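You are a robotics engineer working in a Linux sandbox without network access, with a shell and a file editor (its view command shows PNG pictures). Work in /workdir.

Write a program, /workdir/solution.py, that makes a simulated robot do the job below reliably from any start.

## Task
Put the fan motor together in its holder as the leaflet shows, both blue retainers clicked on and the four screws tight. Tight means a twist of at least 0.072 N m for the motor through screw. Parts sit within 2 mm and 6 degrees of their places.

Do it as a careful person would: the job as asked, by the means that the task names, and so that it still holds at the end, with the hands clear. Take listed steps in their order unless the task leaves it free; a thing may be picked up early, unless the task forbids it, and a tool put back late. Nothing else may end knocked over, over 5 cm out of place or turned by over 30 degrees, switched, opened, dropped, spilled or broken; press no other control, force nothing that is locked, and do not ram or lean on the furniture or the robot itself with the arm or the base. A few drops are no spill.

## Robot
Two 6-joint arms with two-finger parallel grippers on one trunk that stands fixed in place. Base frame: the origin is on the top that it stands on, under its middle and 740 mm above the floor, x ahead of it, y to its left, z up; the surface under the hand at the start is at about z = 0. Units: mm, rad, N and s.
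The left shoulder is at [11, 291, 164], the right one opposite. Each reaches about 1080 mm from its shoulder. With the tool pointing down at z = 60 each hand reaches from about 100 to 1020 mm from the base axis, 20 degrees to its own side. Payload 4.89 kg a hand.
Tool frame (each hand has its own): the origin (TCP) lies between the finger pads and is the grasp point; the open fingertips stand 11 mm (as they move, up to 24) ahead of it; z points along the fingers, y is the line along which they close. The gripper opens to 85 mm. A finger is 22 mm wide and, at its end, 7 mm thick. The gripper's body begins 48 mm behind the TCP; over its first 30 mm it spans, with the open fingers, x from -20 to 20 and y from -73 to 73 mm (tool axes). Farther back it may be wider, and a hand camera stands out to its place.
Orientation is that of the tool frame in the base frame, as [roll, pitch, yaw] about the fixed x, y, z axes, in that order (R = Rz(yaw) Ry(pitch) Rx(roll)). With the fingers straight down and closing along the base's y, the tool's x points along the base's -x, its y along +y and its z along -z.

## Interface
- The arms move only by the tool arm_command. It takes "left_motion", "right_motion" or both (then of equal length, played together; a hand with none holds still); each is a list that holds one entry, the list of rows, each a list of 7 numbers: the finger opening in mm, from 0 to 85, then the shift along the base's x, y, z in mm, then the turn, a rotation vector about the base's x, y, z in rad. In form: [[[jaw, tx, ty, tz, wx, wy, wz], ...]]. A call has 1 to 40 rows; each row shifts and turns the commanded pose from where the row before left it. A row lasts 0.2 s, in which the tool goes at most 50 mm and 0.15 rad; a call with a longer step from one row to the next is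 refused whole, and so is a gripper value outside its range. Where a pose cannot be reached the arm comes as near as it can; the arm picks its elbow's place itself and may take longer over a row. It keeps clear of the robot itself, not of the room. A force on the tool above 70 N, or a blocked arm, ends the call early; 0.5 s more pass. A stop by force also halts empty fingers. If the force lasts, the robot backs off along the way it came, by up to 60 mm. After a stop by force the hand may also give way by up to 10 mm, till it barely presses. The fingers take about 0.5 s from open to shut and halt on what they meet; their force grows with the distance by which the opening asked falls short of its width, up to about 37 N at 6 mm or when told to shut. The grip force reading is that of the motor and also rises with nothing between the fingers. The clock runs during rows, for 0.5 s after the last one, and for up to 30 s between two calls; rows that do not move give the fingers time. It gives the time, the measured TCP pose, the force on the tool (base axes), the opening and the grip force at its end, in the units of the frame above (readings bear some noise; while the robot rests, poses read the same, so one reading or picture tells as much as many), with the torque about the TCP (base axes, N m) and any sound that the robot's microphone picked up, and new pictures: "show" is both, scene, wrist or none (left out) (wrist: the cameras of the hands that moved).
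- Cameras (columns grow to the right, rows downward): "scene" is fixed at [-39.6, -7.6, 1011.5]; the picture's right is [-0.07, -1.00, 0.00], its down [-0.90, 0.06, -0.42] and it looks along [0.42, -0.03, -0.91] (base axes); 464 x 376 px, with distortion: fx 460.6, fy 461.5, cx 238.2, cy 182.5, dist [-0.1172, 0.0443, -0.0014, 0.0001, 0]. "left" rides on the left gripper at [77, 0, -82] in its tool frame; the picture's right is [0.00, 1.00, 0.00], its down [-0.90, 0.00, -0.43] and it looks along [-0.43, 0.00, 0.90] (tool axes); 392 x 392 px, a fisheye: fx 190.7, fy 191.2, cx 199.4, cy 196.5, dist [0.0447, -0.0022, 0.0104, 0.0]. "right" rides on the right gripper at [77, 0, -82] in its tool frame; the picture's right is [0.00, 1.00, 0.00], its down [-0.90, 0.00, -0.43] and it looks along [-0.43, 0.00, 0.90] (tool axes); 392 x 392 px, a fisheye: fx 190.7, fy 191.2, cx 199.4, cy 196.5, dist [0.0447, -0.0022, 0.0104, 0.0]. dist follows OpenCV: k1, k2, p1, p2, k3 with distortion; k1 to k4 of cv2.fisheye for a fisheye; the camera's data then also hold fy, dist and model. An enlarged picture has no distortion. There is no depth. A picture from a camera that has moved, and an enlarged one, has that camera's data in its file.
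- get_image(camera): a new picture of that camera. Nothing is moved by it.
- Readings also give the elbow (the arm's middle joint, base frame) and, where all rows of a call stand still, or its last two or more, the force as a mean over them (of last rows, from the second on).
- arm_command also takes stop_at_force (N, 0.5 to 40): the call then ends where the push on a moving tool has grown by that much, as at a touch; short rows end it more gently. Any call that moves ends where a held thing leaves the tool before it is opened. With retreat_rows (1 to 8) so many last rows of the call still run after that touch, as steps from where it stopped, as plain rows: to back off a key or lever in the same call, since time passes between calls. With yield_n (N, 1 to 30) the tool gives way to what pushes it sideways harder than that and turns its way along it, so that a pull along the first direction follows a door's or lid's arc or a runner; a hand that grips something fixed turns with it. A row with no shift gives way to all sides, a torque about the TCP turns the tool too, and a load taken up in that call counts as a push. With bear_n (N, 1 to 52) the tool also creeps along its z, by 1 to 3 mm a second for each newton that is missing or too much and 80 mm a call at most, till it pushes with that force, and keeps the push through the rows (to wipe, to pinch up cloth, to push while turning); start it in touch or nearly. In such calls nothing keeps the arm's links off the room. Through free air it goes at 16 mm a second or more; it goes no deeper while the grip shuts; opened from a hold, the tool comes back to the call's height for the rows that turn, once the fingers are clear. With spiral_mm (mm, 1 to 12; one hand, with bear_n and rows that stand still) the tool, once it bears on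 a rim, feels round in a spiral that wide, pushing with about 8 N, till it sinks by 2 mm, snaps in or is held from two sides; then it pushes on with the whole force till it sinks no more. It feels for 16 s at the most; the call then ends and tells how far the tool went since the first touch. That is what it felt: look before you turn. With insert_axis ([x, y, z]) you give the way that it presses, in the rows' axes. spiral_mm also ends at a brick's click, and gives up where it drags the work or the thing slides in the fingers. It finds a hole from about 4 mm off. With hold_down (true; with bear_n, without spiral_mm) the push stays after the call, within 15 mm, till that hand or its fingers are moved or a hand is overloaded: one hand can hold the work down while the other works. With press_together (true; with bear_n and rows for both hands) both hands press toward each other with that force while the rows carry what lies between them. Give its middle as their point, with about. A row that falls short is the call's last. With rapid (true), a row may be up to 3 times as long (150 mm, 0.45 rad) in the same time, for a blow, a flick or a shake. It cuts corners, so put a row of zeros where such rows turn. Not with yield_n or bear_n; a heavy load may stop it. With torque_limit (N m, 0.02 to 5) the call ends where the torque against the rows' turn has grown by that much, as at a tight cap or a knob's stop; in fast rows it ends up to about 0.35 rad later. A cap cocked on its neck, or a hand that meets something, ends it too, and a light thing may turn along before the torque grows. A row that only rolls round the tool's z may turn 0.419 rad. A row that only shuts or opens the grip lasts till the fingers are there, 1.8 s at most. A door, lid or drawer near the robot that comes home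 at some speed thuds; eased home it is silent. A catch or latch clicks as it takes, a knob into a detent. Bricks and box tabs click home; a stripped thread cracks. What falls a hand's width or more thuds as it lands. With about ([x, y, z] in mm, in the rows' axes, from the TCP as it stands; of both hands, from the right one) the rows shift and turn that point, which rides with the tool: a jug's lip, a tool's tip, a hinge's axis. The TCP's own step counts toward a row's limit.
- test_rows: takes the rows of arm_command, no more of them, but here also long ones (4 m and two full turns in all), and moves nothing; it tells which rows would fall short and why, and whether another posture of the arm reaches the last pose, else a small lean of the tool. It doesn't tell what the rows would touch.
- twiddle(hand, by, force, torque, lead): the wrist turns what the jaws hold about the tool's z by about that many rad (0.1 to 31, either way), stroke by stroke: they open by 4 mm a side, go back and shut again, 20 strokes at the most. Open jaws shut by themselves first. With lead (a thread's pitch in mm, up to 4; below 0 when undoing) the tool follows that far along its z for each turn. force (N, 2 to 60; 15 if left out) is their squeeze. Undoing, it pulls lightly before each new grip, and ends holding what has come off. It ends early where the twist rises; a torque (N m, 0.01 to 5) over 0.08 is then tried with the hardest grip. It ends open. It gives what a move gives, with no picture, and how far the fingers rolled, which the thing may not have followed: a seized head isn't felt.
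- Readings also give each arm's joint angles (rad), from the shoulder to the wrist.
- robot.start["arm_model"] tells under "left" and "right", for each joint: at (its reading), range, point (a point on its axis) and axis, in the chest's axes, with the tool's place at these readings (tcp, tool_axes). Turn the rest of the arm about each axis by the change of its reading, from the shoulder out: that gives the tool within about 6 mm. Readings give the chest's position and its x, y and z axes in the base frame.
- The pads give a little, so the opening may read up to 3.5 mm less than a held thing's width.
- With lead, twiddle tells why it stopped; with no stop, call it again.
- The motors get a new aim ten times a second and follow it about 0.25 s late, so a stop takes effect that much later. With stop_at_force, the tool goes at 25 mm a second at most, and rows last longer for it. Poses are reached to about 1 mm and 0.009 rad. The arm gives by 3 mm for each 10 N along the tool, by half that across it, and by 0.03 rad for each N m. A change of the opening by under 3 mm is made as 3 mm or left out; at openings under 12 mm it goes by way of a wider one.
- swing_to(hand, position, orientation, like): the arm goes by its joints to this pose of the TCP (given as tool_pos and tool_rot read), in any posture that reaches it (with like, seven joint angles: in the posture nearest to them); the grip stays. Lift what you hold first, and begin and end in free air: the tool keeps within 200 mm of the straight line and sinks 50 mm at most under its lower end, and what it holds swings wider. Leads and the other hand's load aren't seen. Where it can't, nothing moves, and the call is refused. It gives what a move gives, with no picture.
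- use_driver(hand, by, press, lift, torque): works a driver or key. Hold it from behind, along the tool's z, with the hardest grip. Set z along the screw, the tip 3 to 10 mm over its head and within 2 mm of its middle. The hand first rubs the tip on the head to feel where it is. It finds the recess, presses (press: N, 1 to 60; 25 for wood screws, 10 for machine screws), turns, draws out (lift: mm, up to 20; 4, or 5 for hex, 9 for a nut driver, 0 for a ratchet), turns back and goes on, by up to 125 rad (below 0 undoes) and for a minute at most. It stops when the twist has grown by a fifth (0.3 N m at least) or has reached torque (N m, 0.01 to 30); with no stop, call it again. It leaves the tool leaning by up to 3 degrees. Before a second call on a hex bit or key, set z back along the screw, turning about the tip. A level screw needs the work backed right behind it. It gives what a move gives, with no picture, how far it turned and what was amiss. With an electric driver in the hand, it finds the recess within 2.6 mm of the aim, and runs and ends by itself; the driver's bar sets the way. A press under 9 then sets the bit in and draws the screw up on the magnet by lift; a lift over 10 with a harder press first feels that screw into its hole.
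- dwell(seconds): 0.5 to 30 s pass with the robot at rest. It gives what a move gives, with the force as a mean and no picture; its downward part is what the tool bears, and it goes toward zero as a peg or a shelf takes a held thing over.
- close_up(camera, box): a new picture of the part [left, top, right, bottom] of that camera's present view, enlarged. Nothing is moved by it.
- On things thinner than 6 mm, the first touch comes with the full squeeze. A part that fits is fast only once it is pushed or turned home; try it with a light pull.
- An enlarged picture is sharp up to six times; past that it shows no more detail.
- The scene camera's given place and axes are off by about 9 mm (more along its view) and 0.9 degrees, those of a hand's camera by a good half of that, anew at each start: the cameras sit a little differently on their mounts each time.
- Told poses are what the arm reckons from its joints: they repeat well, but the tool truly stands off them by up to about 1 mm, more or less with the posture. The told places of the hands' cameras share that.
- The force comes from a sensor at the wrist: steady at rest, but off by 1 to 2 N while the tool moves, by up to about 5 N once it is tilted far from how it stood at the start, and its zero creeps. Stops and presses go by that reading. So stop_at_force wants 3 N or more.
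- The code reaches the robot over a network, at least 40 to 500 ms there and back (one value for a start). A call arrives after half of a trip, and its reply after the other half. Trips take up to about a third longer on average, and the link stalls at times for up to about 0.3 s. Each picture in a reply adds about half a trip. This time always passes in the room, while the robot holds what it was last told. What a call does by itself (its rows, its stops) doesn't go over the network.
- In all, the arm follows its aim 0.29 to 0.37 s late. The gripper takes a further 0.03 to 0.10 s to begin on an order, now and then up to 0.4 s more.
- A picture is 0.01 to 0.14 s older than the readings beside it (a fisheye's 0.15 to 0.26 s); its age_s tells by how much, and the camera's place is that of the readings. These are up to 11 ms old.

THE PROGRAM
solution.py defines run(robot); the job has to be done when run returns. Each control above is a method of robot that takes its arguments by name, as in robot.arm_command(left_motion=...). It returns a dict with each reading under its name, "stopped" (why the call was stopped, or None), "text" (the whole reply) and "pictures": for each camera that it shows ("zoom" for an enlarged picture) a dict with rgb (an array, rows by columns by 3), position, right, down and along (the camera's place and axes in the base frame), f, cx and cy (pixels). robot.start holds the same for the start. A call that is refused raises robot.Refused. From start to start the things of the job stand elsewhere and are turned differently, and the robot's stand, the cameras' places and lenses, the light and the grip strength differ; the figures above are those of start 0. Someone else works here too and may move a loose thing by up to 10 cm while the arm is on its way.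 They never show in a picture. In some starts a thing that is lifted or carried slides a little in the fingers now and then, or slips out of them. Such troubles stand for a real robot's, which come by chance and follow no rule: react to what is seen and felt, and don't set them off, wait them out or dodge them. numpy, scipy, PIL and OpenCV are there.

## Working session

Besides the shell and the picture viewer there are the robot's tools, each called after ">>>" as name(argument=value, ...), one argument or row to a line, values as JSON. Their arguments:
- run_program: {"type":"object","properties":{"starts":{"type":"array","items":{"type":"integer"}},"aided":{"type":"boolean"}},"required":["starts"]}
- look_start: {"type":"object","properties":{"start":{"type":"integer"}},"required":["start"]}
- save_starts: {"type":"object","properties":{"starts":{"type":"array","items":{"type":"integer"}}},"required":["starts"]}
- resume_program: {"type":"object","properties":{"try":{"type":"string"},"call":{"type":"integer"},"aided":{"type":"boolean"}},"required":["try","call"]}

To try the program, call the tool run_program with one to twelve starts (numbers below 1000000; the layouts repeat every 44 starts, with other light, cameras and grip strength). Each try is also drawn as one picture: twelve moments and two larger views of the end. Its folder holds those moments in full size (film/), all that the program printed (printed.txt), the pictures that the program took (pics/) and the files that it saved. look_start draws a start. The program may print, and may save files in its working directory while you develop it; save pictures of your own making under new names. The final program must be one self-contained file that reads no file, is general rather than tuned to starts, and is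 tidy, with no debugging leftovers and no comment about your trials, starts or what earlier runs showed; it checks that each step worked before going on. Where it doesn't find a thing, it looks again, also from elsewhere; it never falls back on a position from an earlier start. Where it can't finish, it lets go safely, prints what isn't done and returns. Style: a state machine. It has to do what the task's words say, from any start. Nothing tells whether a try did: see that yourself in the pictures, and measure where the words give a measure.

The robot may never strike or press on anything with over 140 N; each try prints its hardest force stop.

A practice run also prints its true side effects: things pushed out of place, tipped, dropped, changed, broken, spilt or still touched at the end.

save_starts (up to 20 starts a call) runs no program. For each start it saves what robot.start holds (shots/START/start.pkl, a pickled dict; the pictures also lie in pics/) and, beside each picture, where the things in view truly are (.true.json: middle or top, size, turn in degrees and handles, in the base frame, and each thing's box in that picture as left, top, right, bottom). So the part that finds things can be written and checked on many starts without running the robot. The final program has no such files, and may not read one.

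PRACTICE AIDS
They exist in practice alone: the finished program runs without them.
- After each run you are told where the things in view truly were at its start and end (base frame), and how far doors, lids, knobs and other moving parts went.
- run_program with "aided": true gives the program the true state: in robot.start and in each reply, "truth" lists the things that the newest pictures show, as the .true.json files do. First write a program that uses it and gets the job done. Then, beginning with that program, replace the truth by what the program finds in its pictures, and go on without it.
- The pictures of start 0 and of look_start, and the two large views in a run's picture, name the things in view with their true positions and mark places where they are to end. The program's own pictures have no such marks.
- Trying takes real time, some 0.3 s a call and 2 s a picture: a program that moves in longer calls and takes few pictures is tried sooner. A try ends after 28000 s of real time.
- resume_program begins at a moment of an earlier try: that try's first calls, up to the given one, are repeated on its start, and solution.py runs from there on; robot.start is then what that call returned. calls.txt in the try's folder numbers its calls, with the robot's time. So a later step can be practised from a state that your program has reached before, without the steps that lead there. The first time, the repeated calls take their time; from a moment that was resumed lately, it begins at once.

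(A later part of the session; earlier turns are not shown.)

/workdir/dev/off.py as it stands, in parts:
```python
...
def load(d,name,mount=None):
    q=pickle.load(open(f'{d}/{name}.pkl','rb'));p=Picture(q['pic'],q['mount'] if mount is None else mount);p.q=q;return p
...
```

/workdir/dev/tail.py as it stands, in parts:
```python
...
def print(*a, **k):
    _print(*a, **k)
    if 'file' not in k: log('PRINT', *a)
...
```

View /workdir/runs/040_start128/film.png

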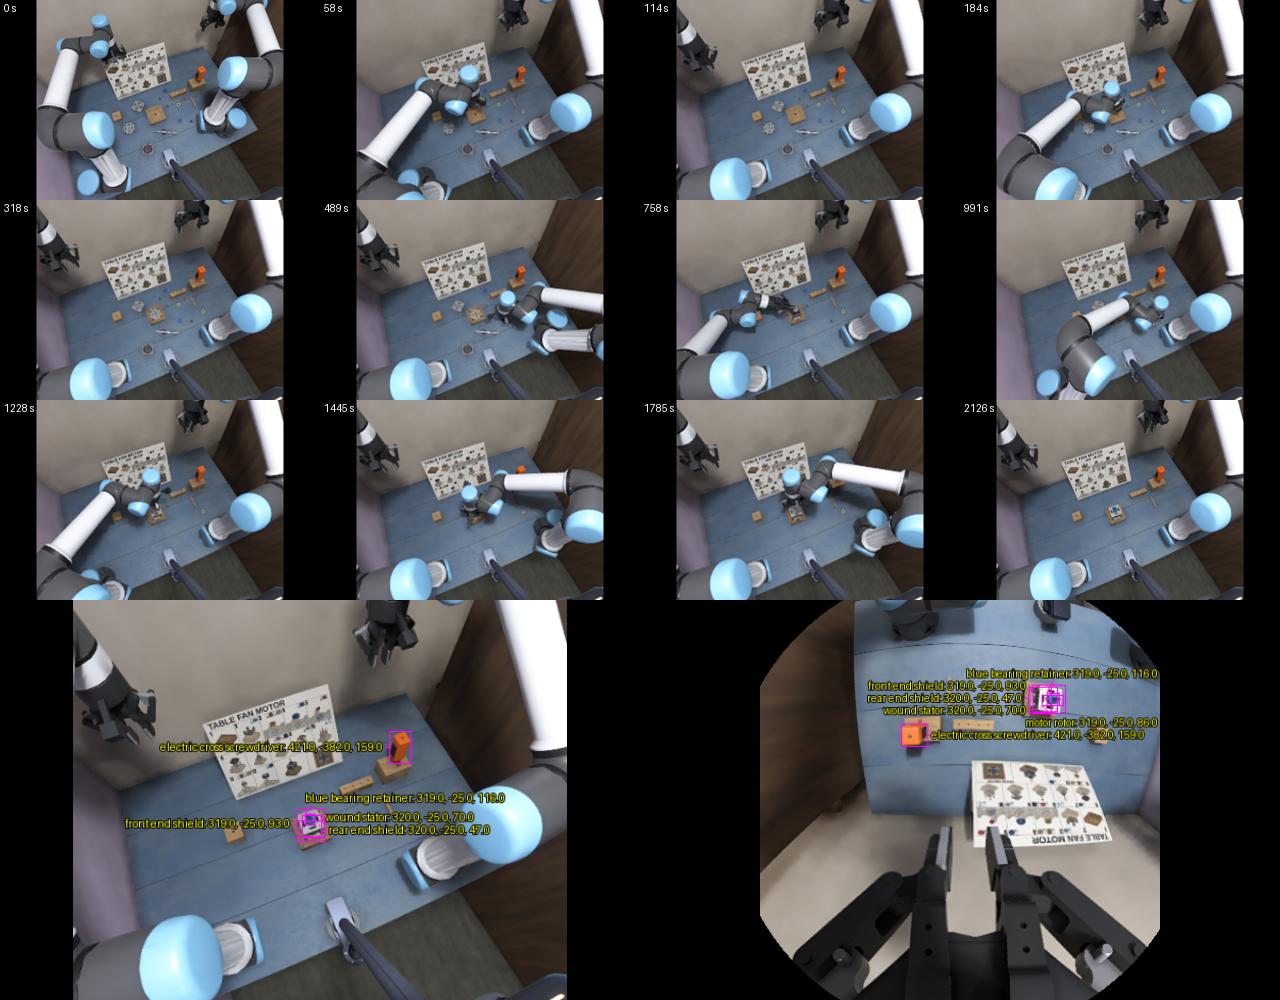

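```bash
cd /workdir && python - <<'EOF'
from PIL import Image, ImageDraw
import glob
ims=[]
for n in range(120,132):
    im=Image.open(sorted(glob.glob(f'runs/040_start{n}/film/*.png'))[-1]).convert('RGB')
    ImageDraw.Draw(im).text((4,4),str(n),fill='yellow'); ims.append(im)
w,h=ims[0].size; print(w,h)
M=Image.new('RGB',(w*4,h*3))
for i,im in enumerate(ims): M.paste(im,(i%4*w,i//4*h))
M.save('/tmp/ends_040.png')
EOF
for n in 120 125 128; do ls runs/040_start$n/pics/*.png | wc -l; done; ls runs/040_start125/pics | head -5; ls runs/040_start125/pics | tail -5; cat runs/040_start125/pics/$(ls runs/040_start125/pics | grep json | tail -1)
```

```text
640 400
157
156
158
000_left.json
000_left.png
000_right.json
000_right.png
000_scene.json
881_zoom.png
897_zoom.json
897_zoom.png
900_zoom.json
900_zoom.png
{"position": [321.3, -4.7, 290.2], "right": [-1.0, -0.0004, -0.0031], "down": [-0.0018, 0.9013, 0.4332], "along": [0.0025, 0.4332, -0.9013], "f": 1125.9, "cx": 188.9, "cy": 232.2, "age_s": 0.21}
```

View /tmp/ends_040.png

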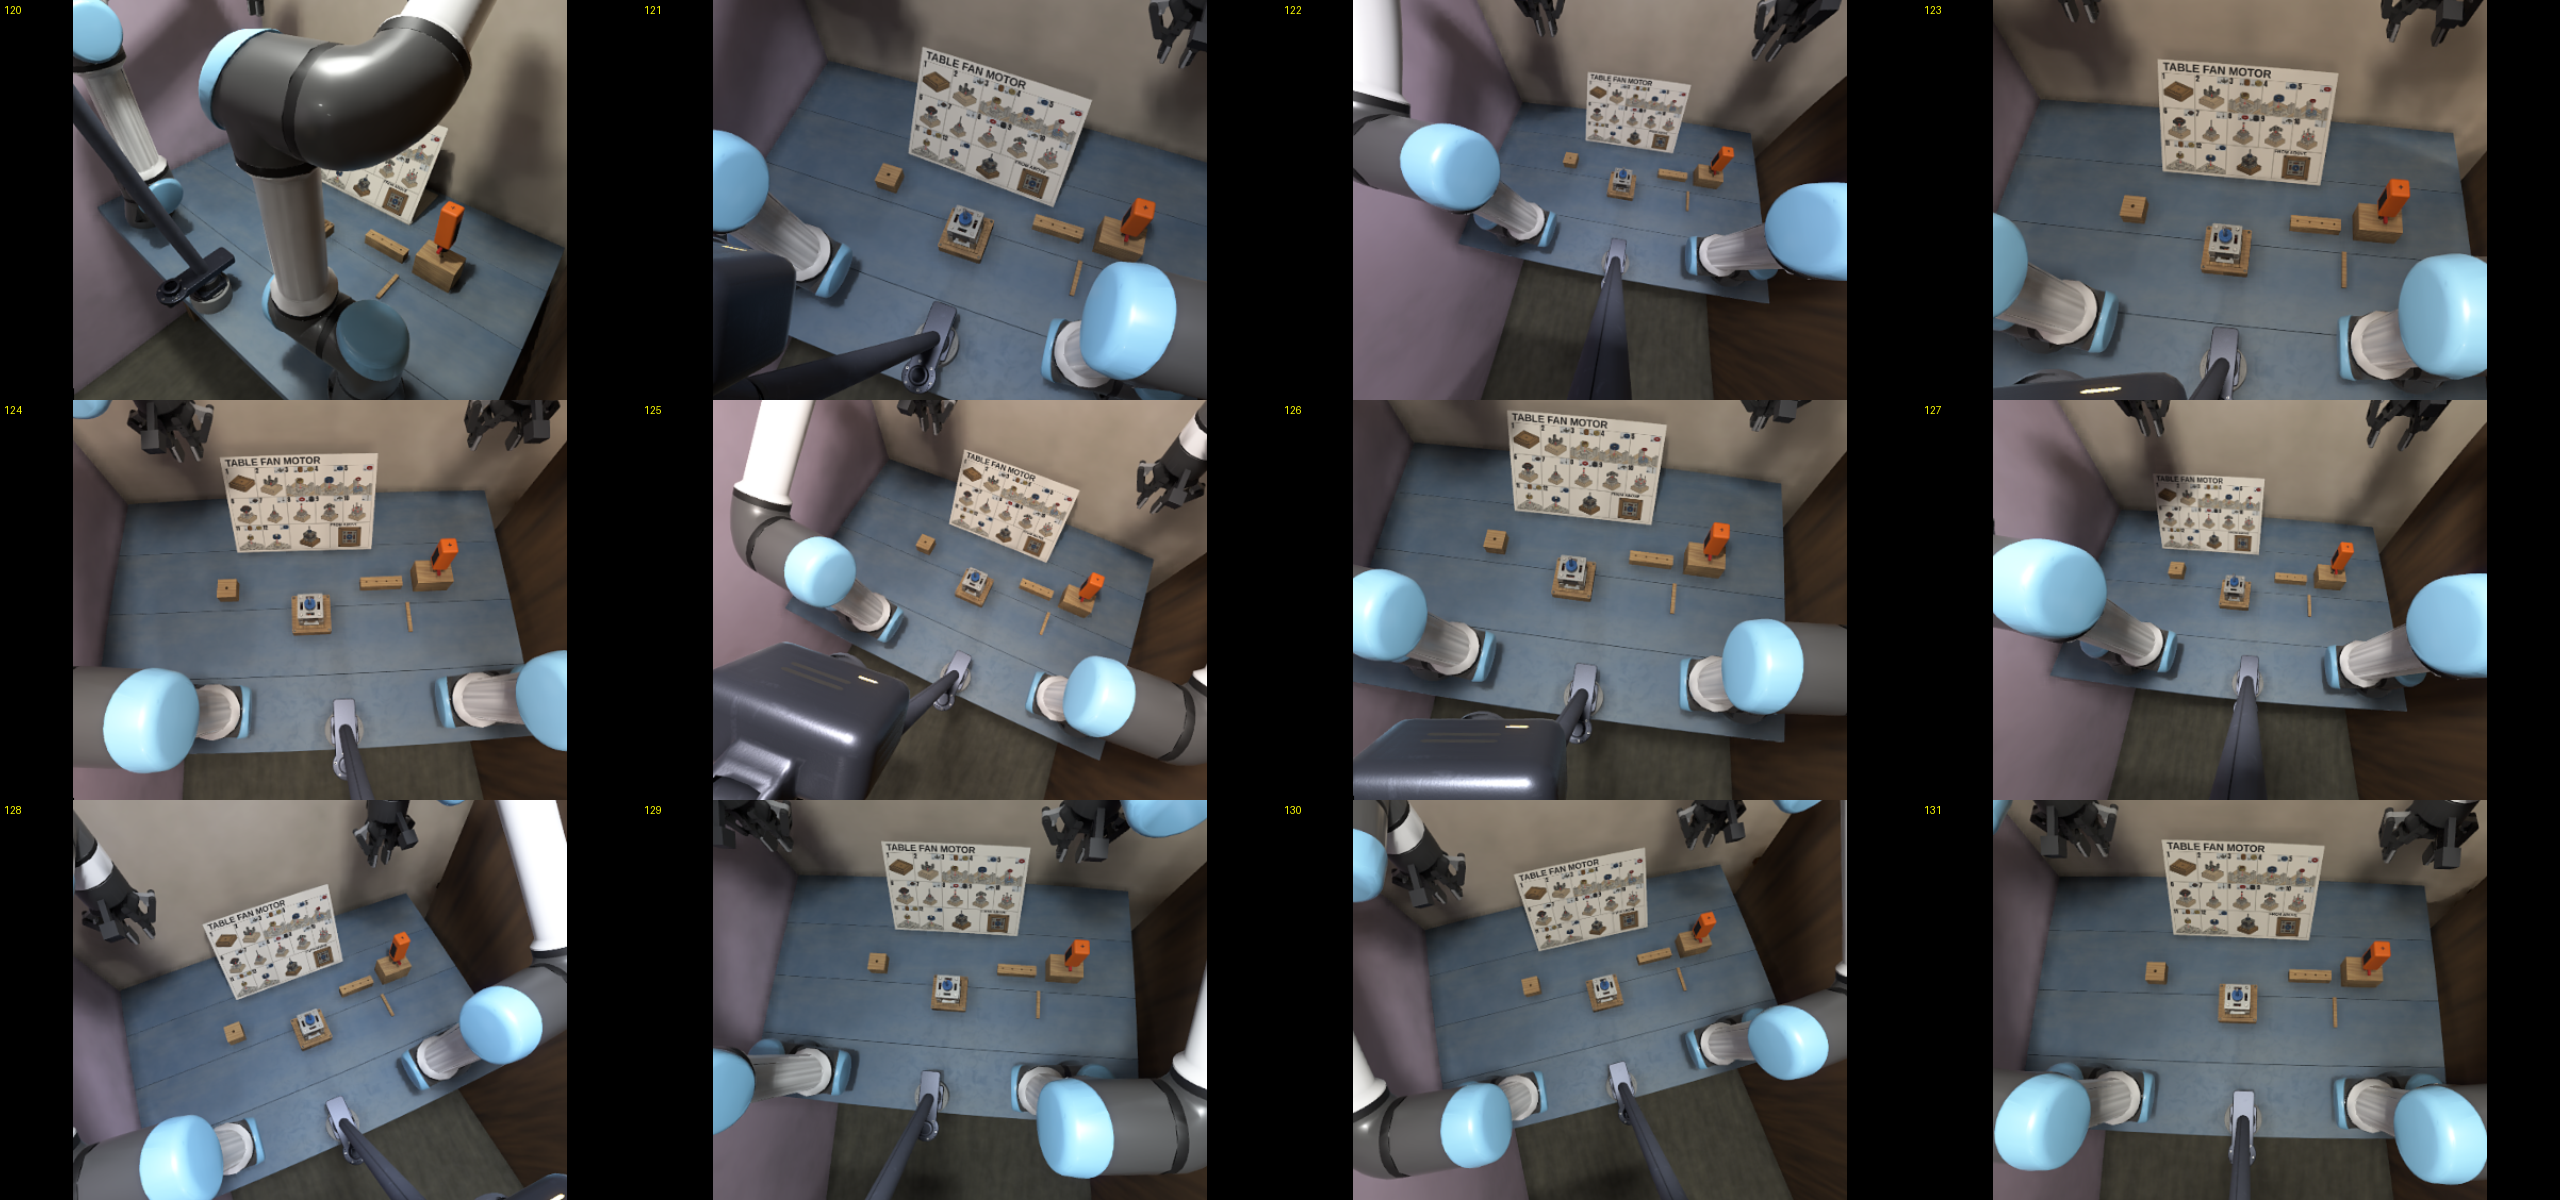

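```bash
cd /workdir && cat > dev/steps_sheet.py <<'EOF'
import sys, glob, json, numpy as np
from PIL import Image, ImageDraw
def sheet(run, holders, out, S=150):
    rows=[]
    for n,(hx,hy) in holders.items():
        seq=[]
        for f in sorted(glob.glob(f'/workdir/runs/{run}_start{n}/pics/*_zoom.json'), key=lambda f:int(f.split('/')[-1].split('_')[0])):
            c=json.load(open(f)); im=Image.open(f[:-4]+'png'); w,h=im.size
            d=np.array(c['along'])+np.array(c['right'])*(w/2-c['cx'])/c['f']+np.array(c['down'])*(h/2-c['cy'])/c['f']
            p=np.array(c['position']); t=((np.array([hx,hy])-p[:2])@d[:2])/(d[:2]@d[:2]); q=p+t*d
            seq.append((int(f.split('/')[-1].split('_')[0]), np.hypot(q[0]-hx,q[1]-hy), q[2], c['f'], im))
        # pairs of consecutive views of the axis, three calls apart: the program's checks
        picks=[a for a,b in zip(seq,seq[1:]) if a[1]<12 and b[1]<12 and b[0]-a[0]<=4 and abs(a[2]-b[2])<25 and a[3]>700 and 25<a[2]<135]
        rows.append((n,picks))
    W=max(len(p) for _,p in rows)
    M=Image.new('RGB',(W*S,len(rows)*S)); D=ImageDraw.Draw(M)
    for r,(n,picks) in enumerate(rows):
        for k,a in enumerate(picks):
            M.paste(a[4].convert('RGB').resize((S,S),Image.LANCZOS),(k*S,r*S)); D.text((k*S+2,r*S+2),f'{n}:{a[0]}',fill='yellow')
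    M.save(out); print(M.size)
if __name__=='__main__':
    sheet(sys.argv[1], eval(sys.argv[2]), sys.argv[3])
EOF
python dev/steps_sheet.py 040 "{122:(320,25),123:(270,25),124:(320,75),125:(320,75),128:(320,-25),129:(320,-25),131:(320,25)}" /tmp/steps_040.png
```

```text
(2250, 1050)
```

View /tmp/steps_040.png

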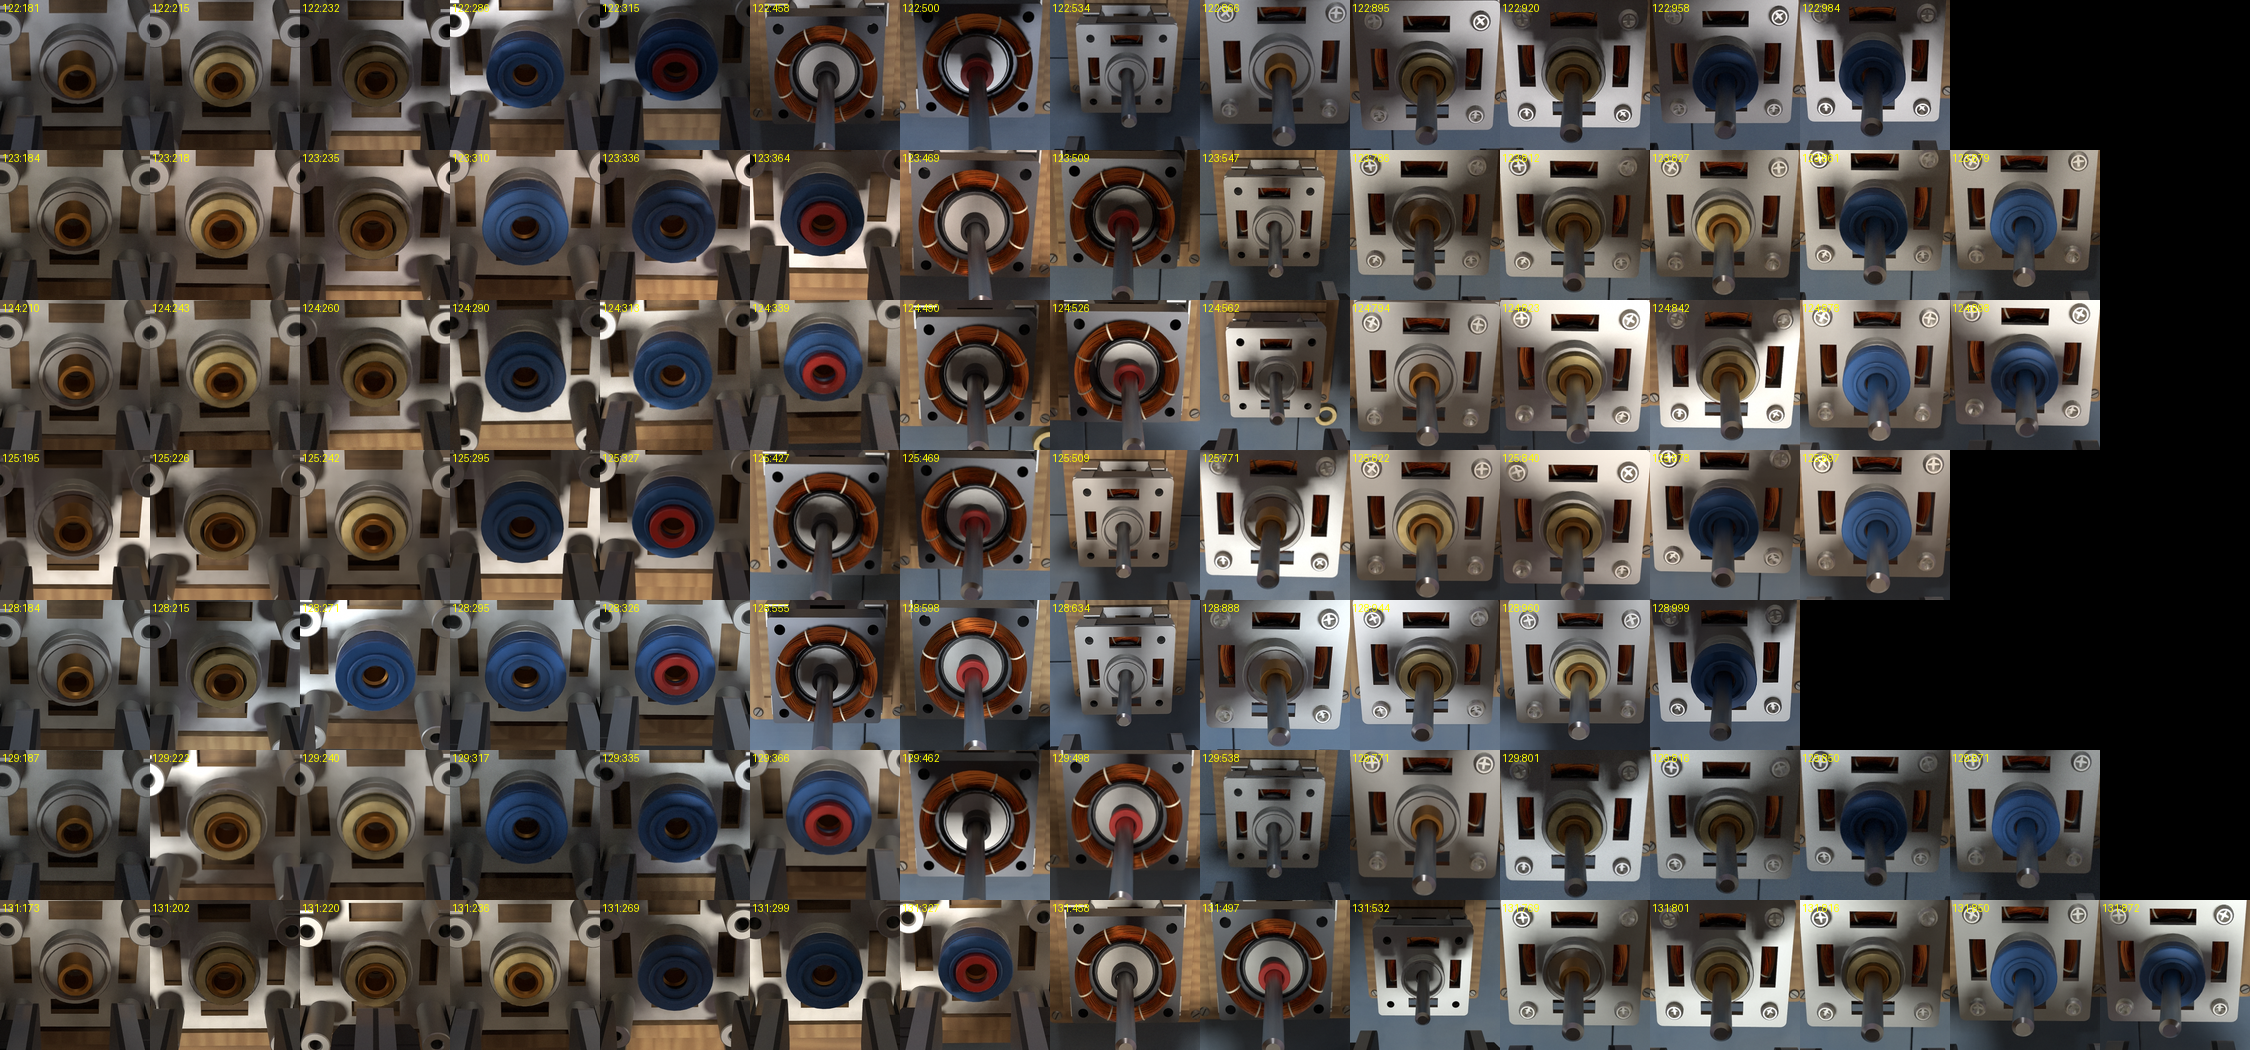

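```bash
cd /workdir && python - <<'EOF'
from PIL import Image, ImageDraw
import glob
S=200
def pics(n): return sorted(glob.glob(f'runs/040_start{n}/pics/*_zoom.png'), key=lambda f:int(f.split('/')[-1].split('_')[0]))
num=lambda f:int(f.split('/')[-1].split('_')[0])
rows=[[pics(n)[k] for n in (120,121,126,127,130) for k in (-2,-1)]]
a=[f for f in pics(126) if 380<num(f)<860]; b=[f for f in pics(128) if 365<num(f)<520]
print([num(f) for f in a]); print([num(f) for f in b])
rows+=[a[i:i+10] for i in range(0,len(a),10)]+[b[i:i+10] for i in range(0,len(b),10)]
M=Image.new('RGB',(10*S,len(rows)*S)); D=ImageDraw.Draw(M)
for r,row in enumerate(rows):
    for k,f in enumerate(row):
        M.paste(Image.open(f).convert('RGB').resize((S,S),Image.LANCZOS),(k*S,r*S)); D.text((k*S+2,r*S+2),f.split('start')[1][:3]+':'+str(num(f)),fill='yellow')
M.save('/tmp/m.png'); print(M.size)
EOF
```

```text
[381, 388, 391, 403, 406, 411, 419, 424, 538, 541, 546, 549, 553, 557, 564, 567, 684, 781, 784, 793, 796, 806, 809, 812, 816, 819, 827, 832, 842, 845, 848, 851, 857]
[367, 374, 378, 483, 486, 489, 496, 499, 514, 517]
(2000, 1200)
```

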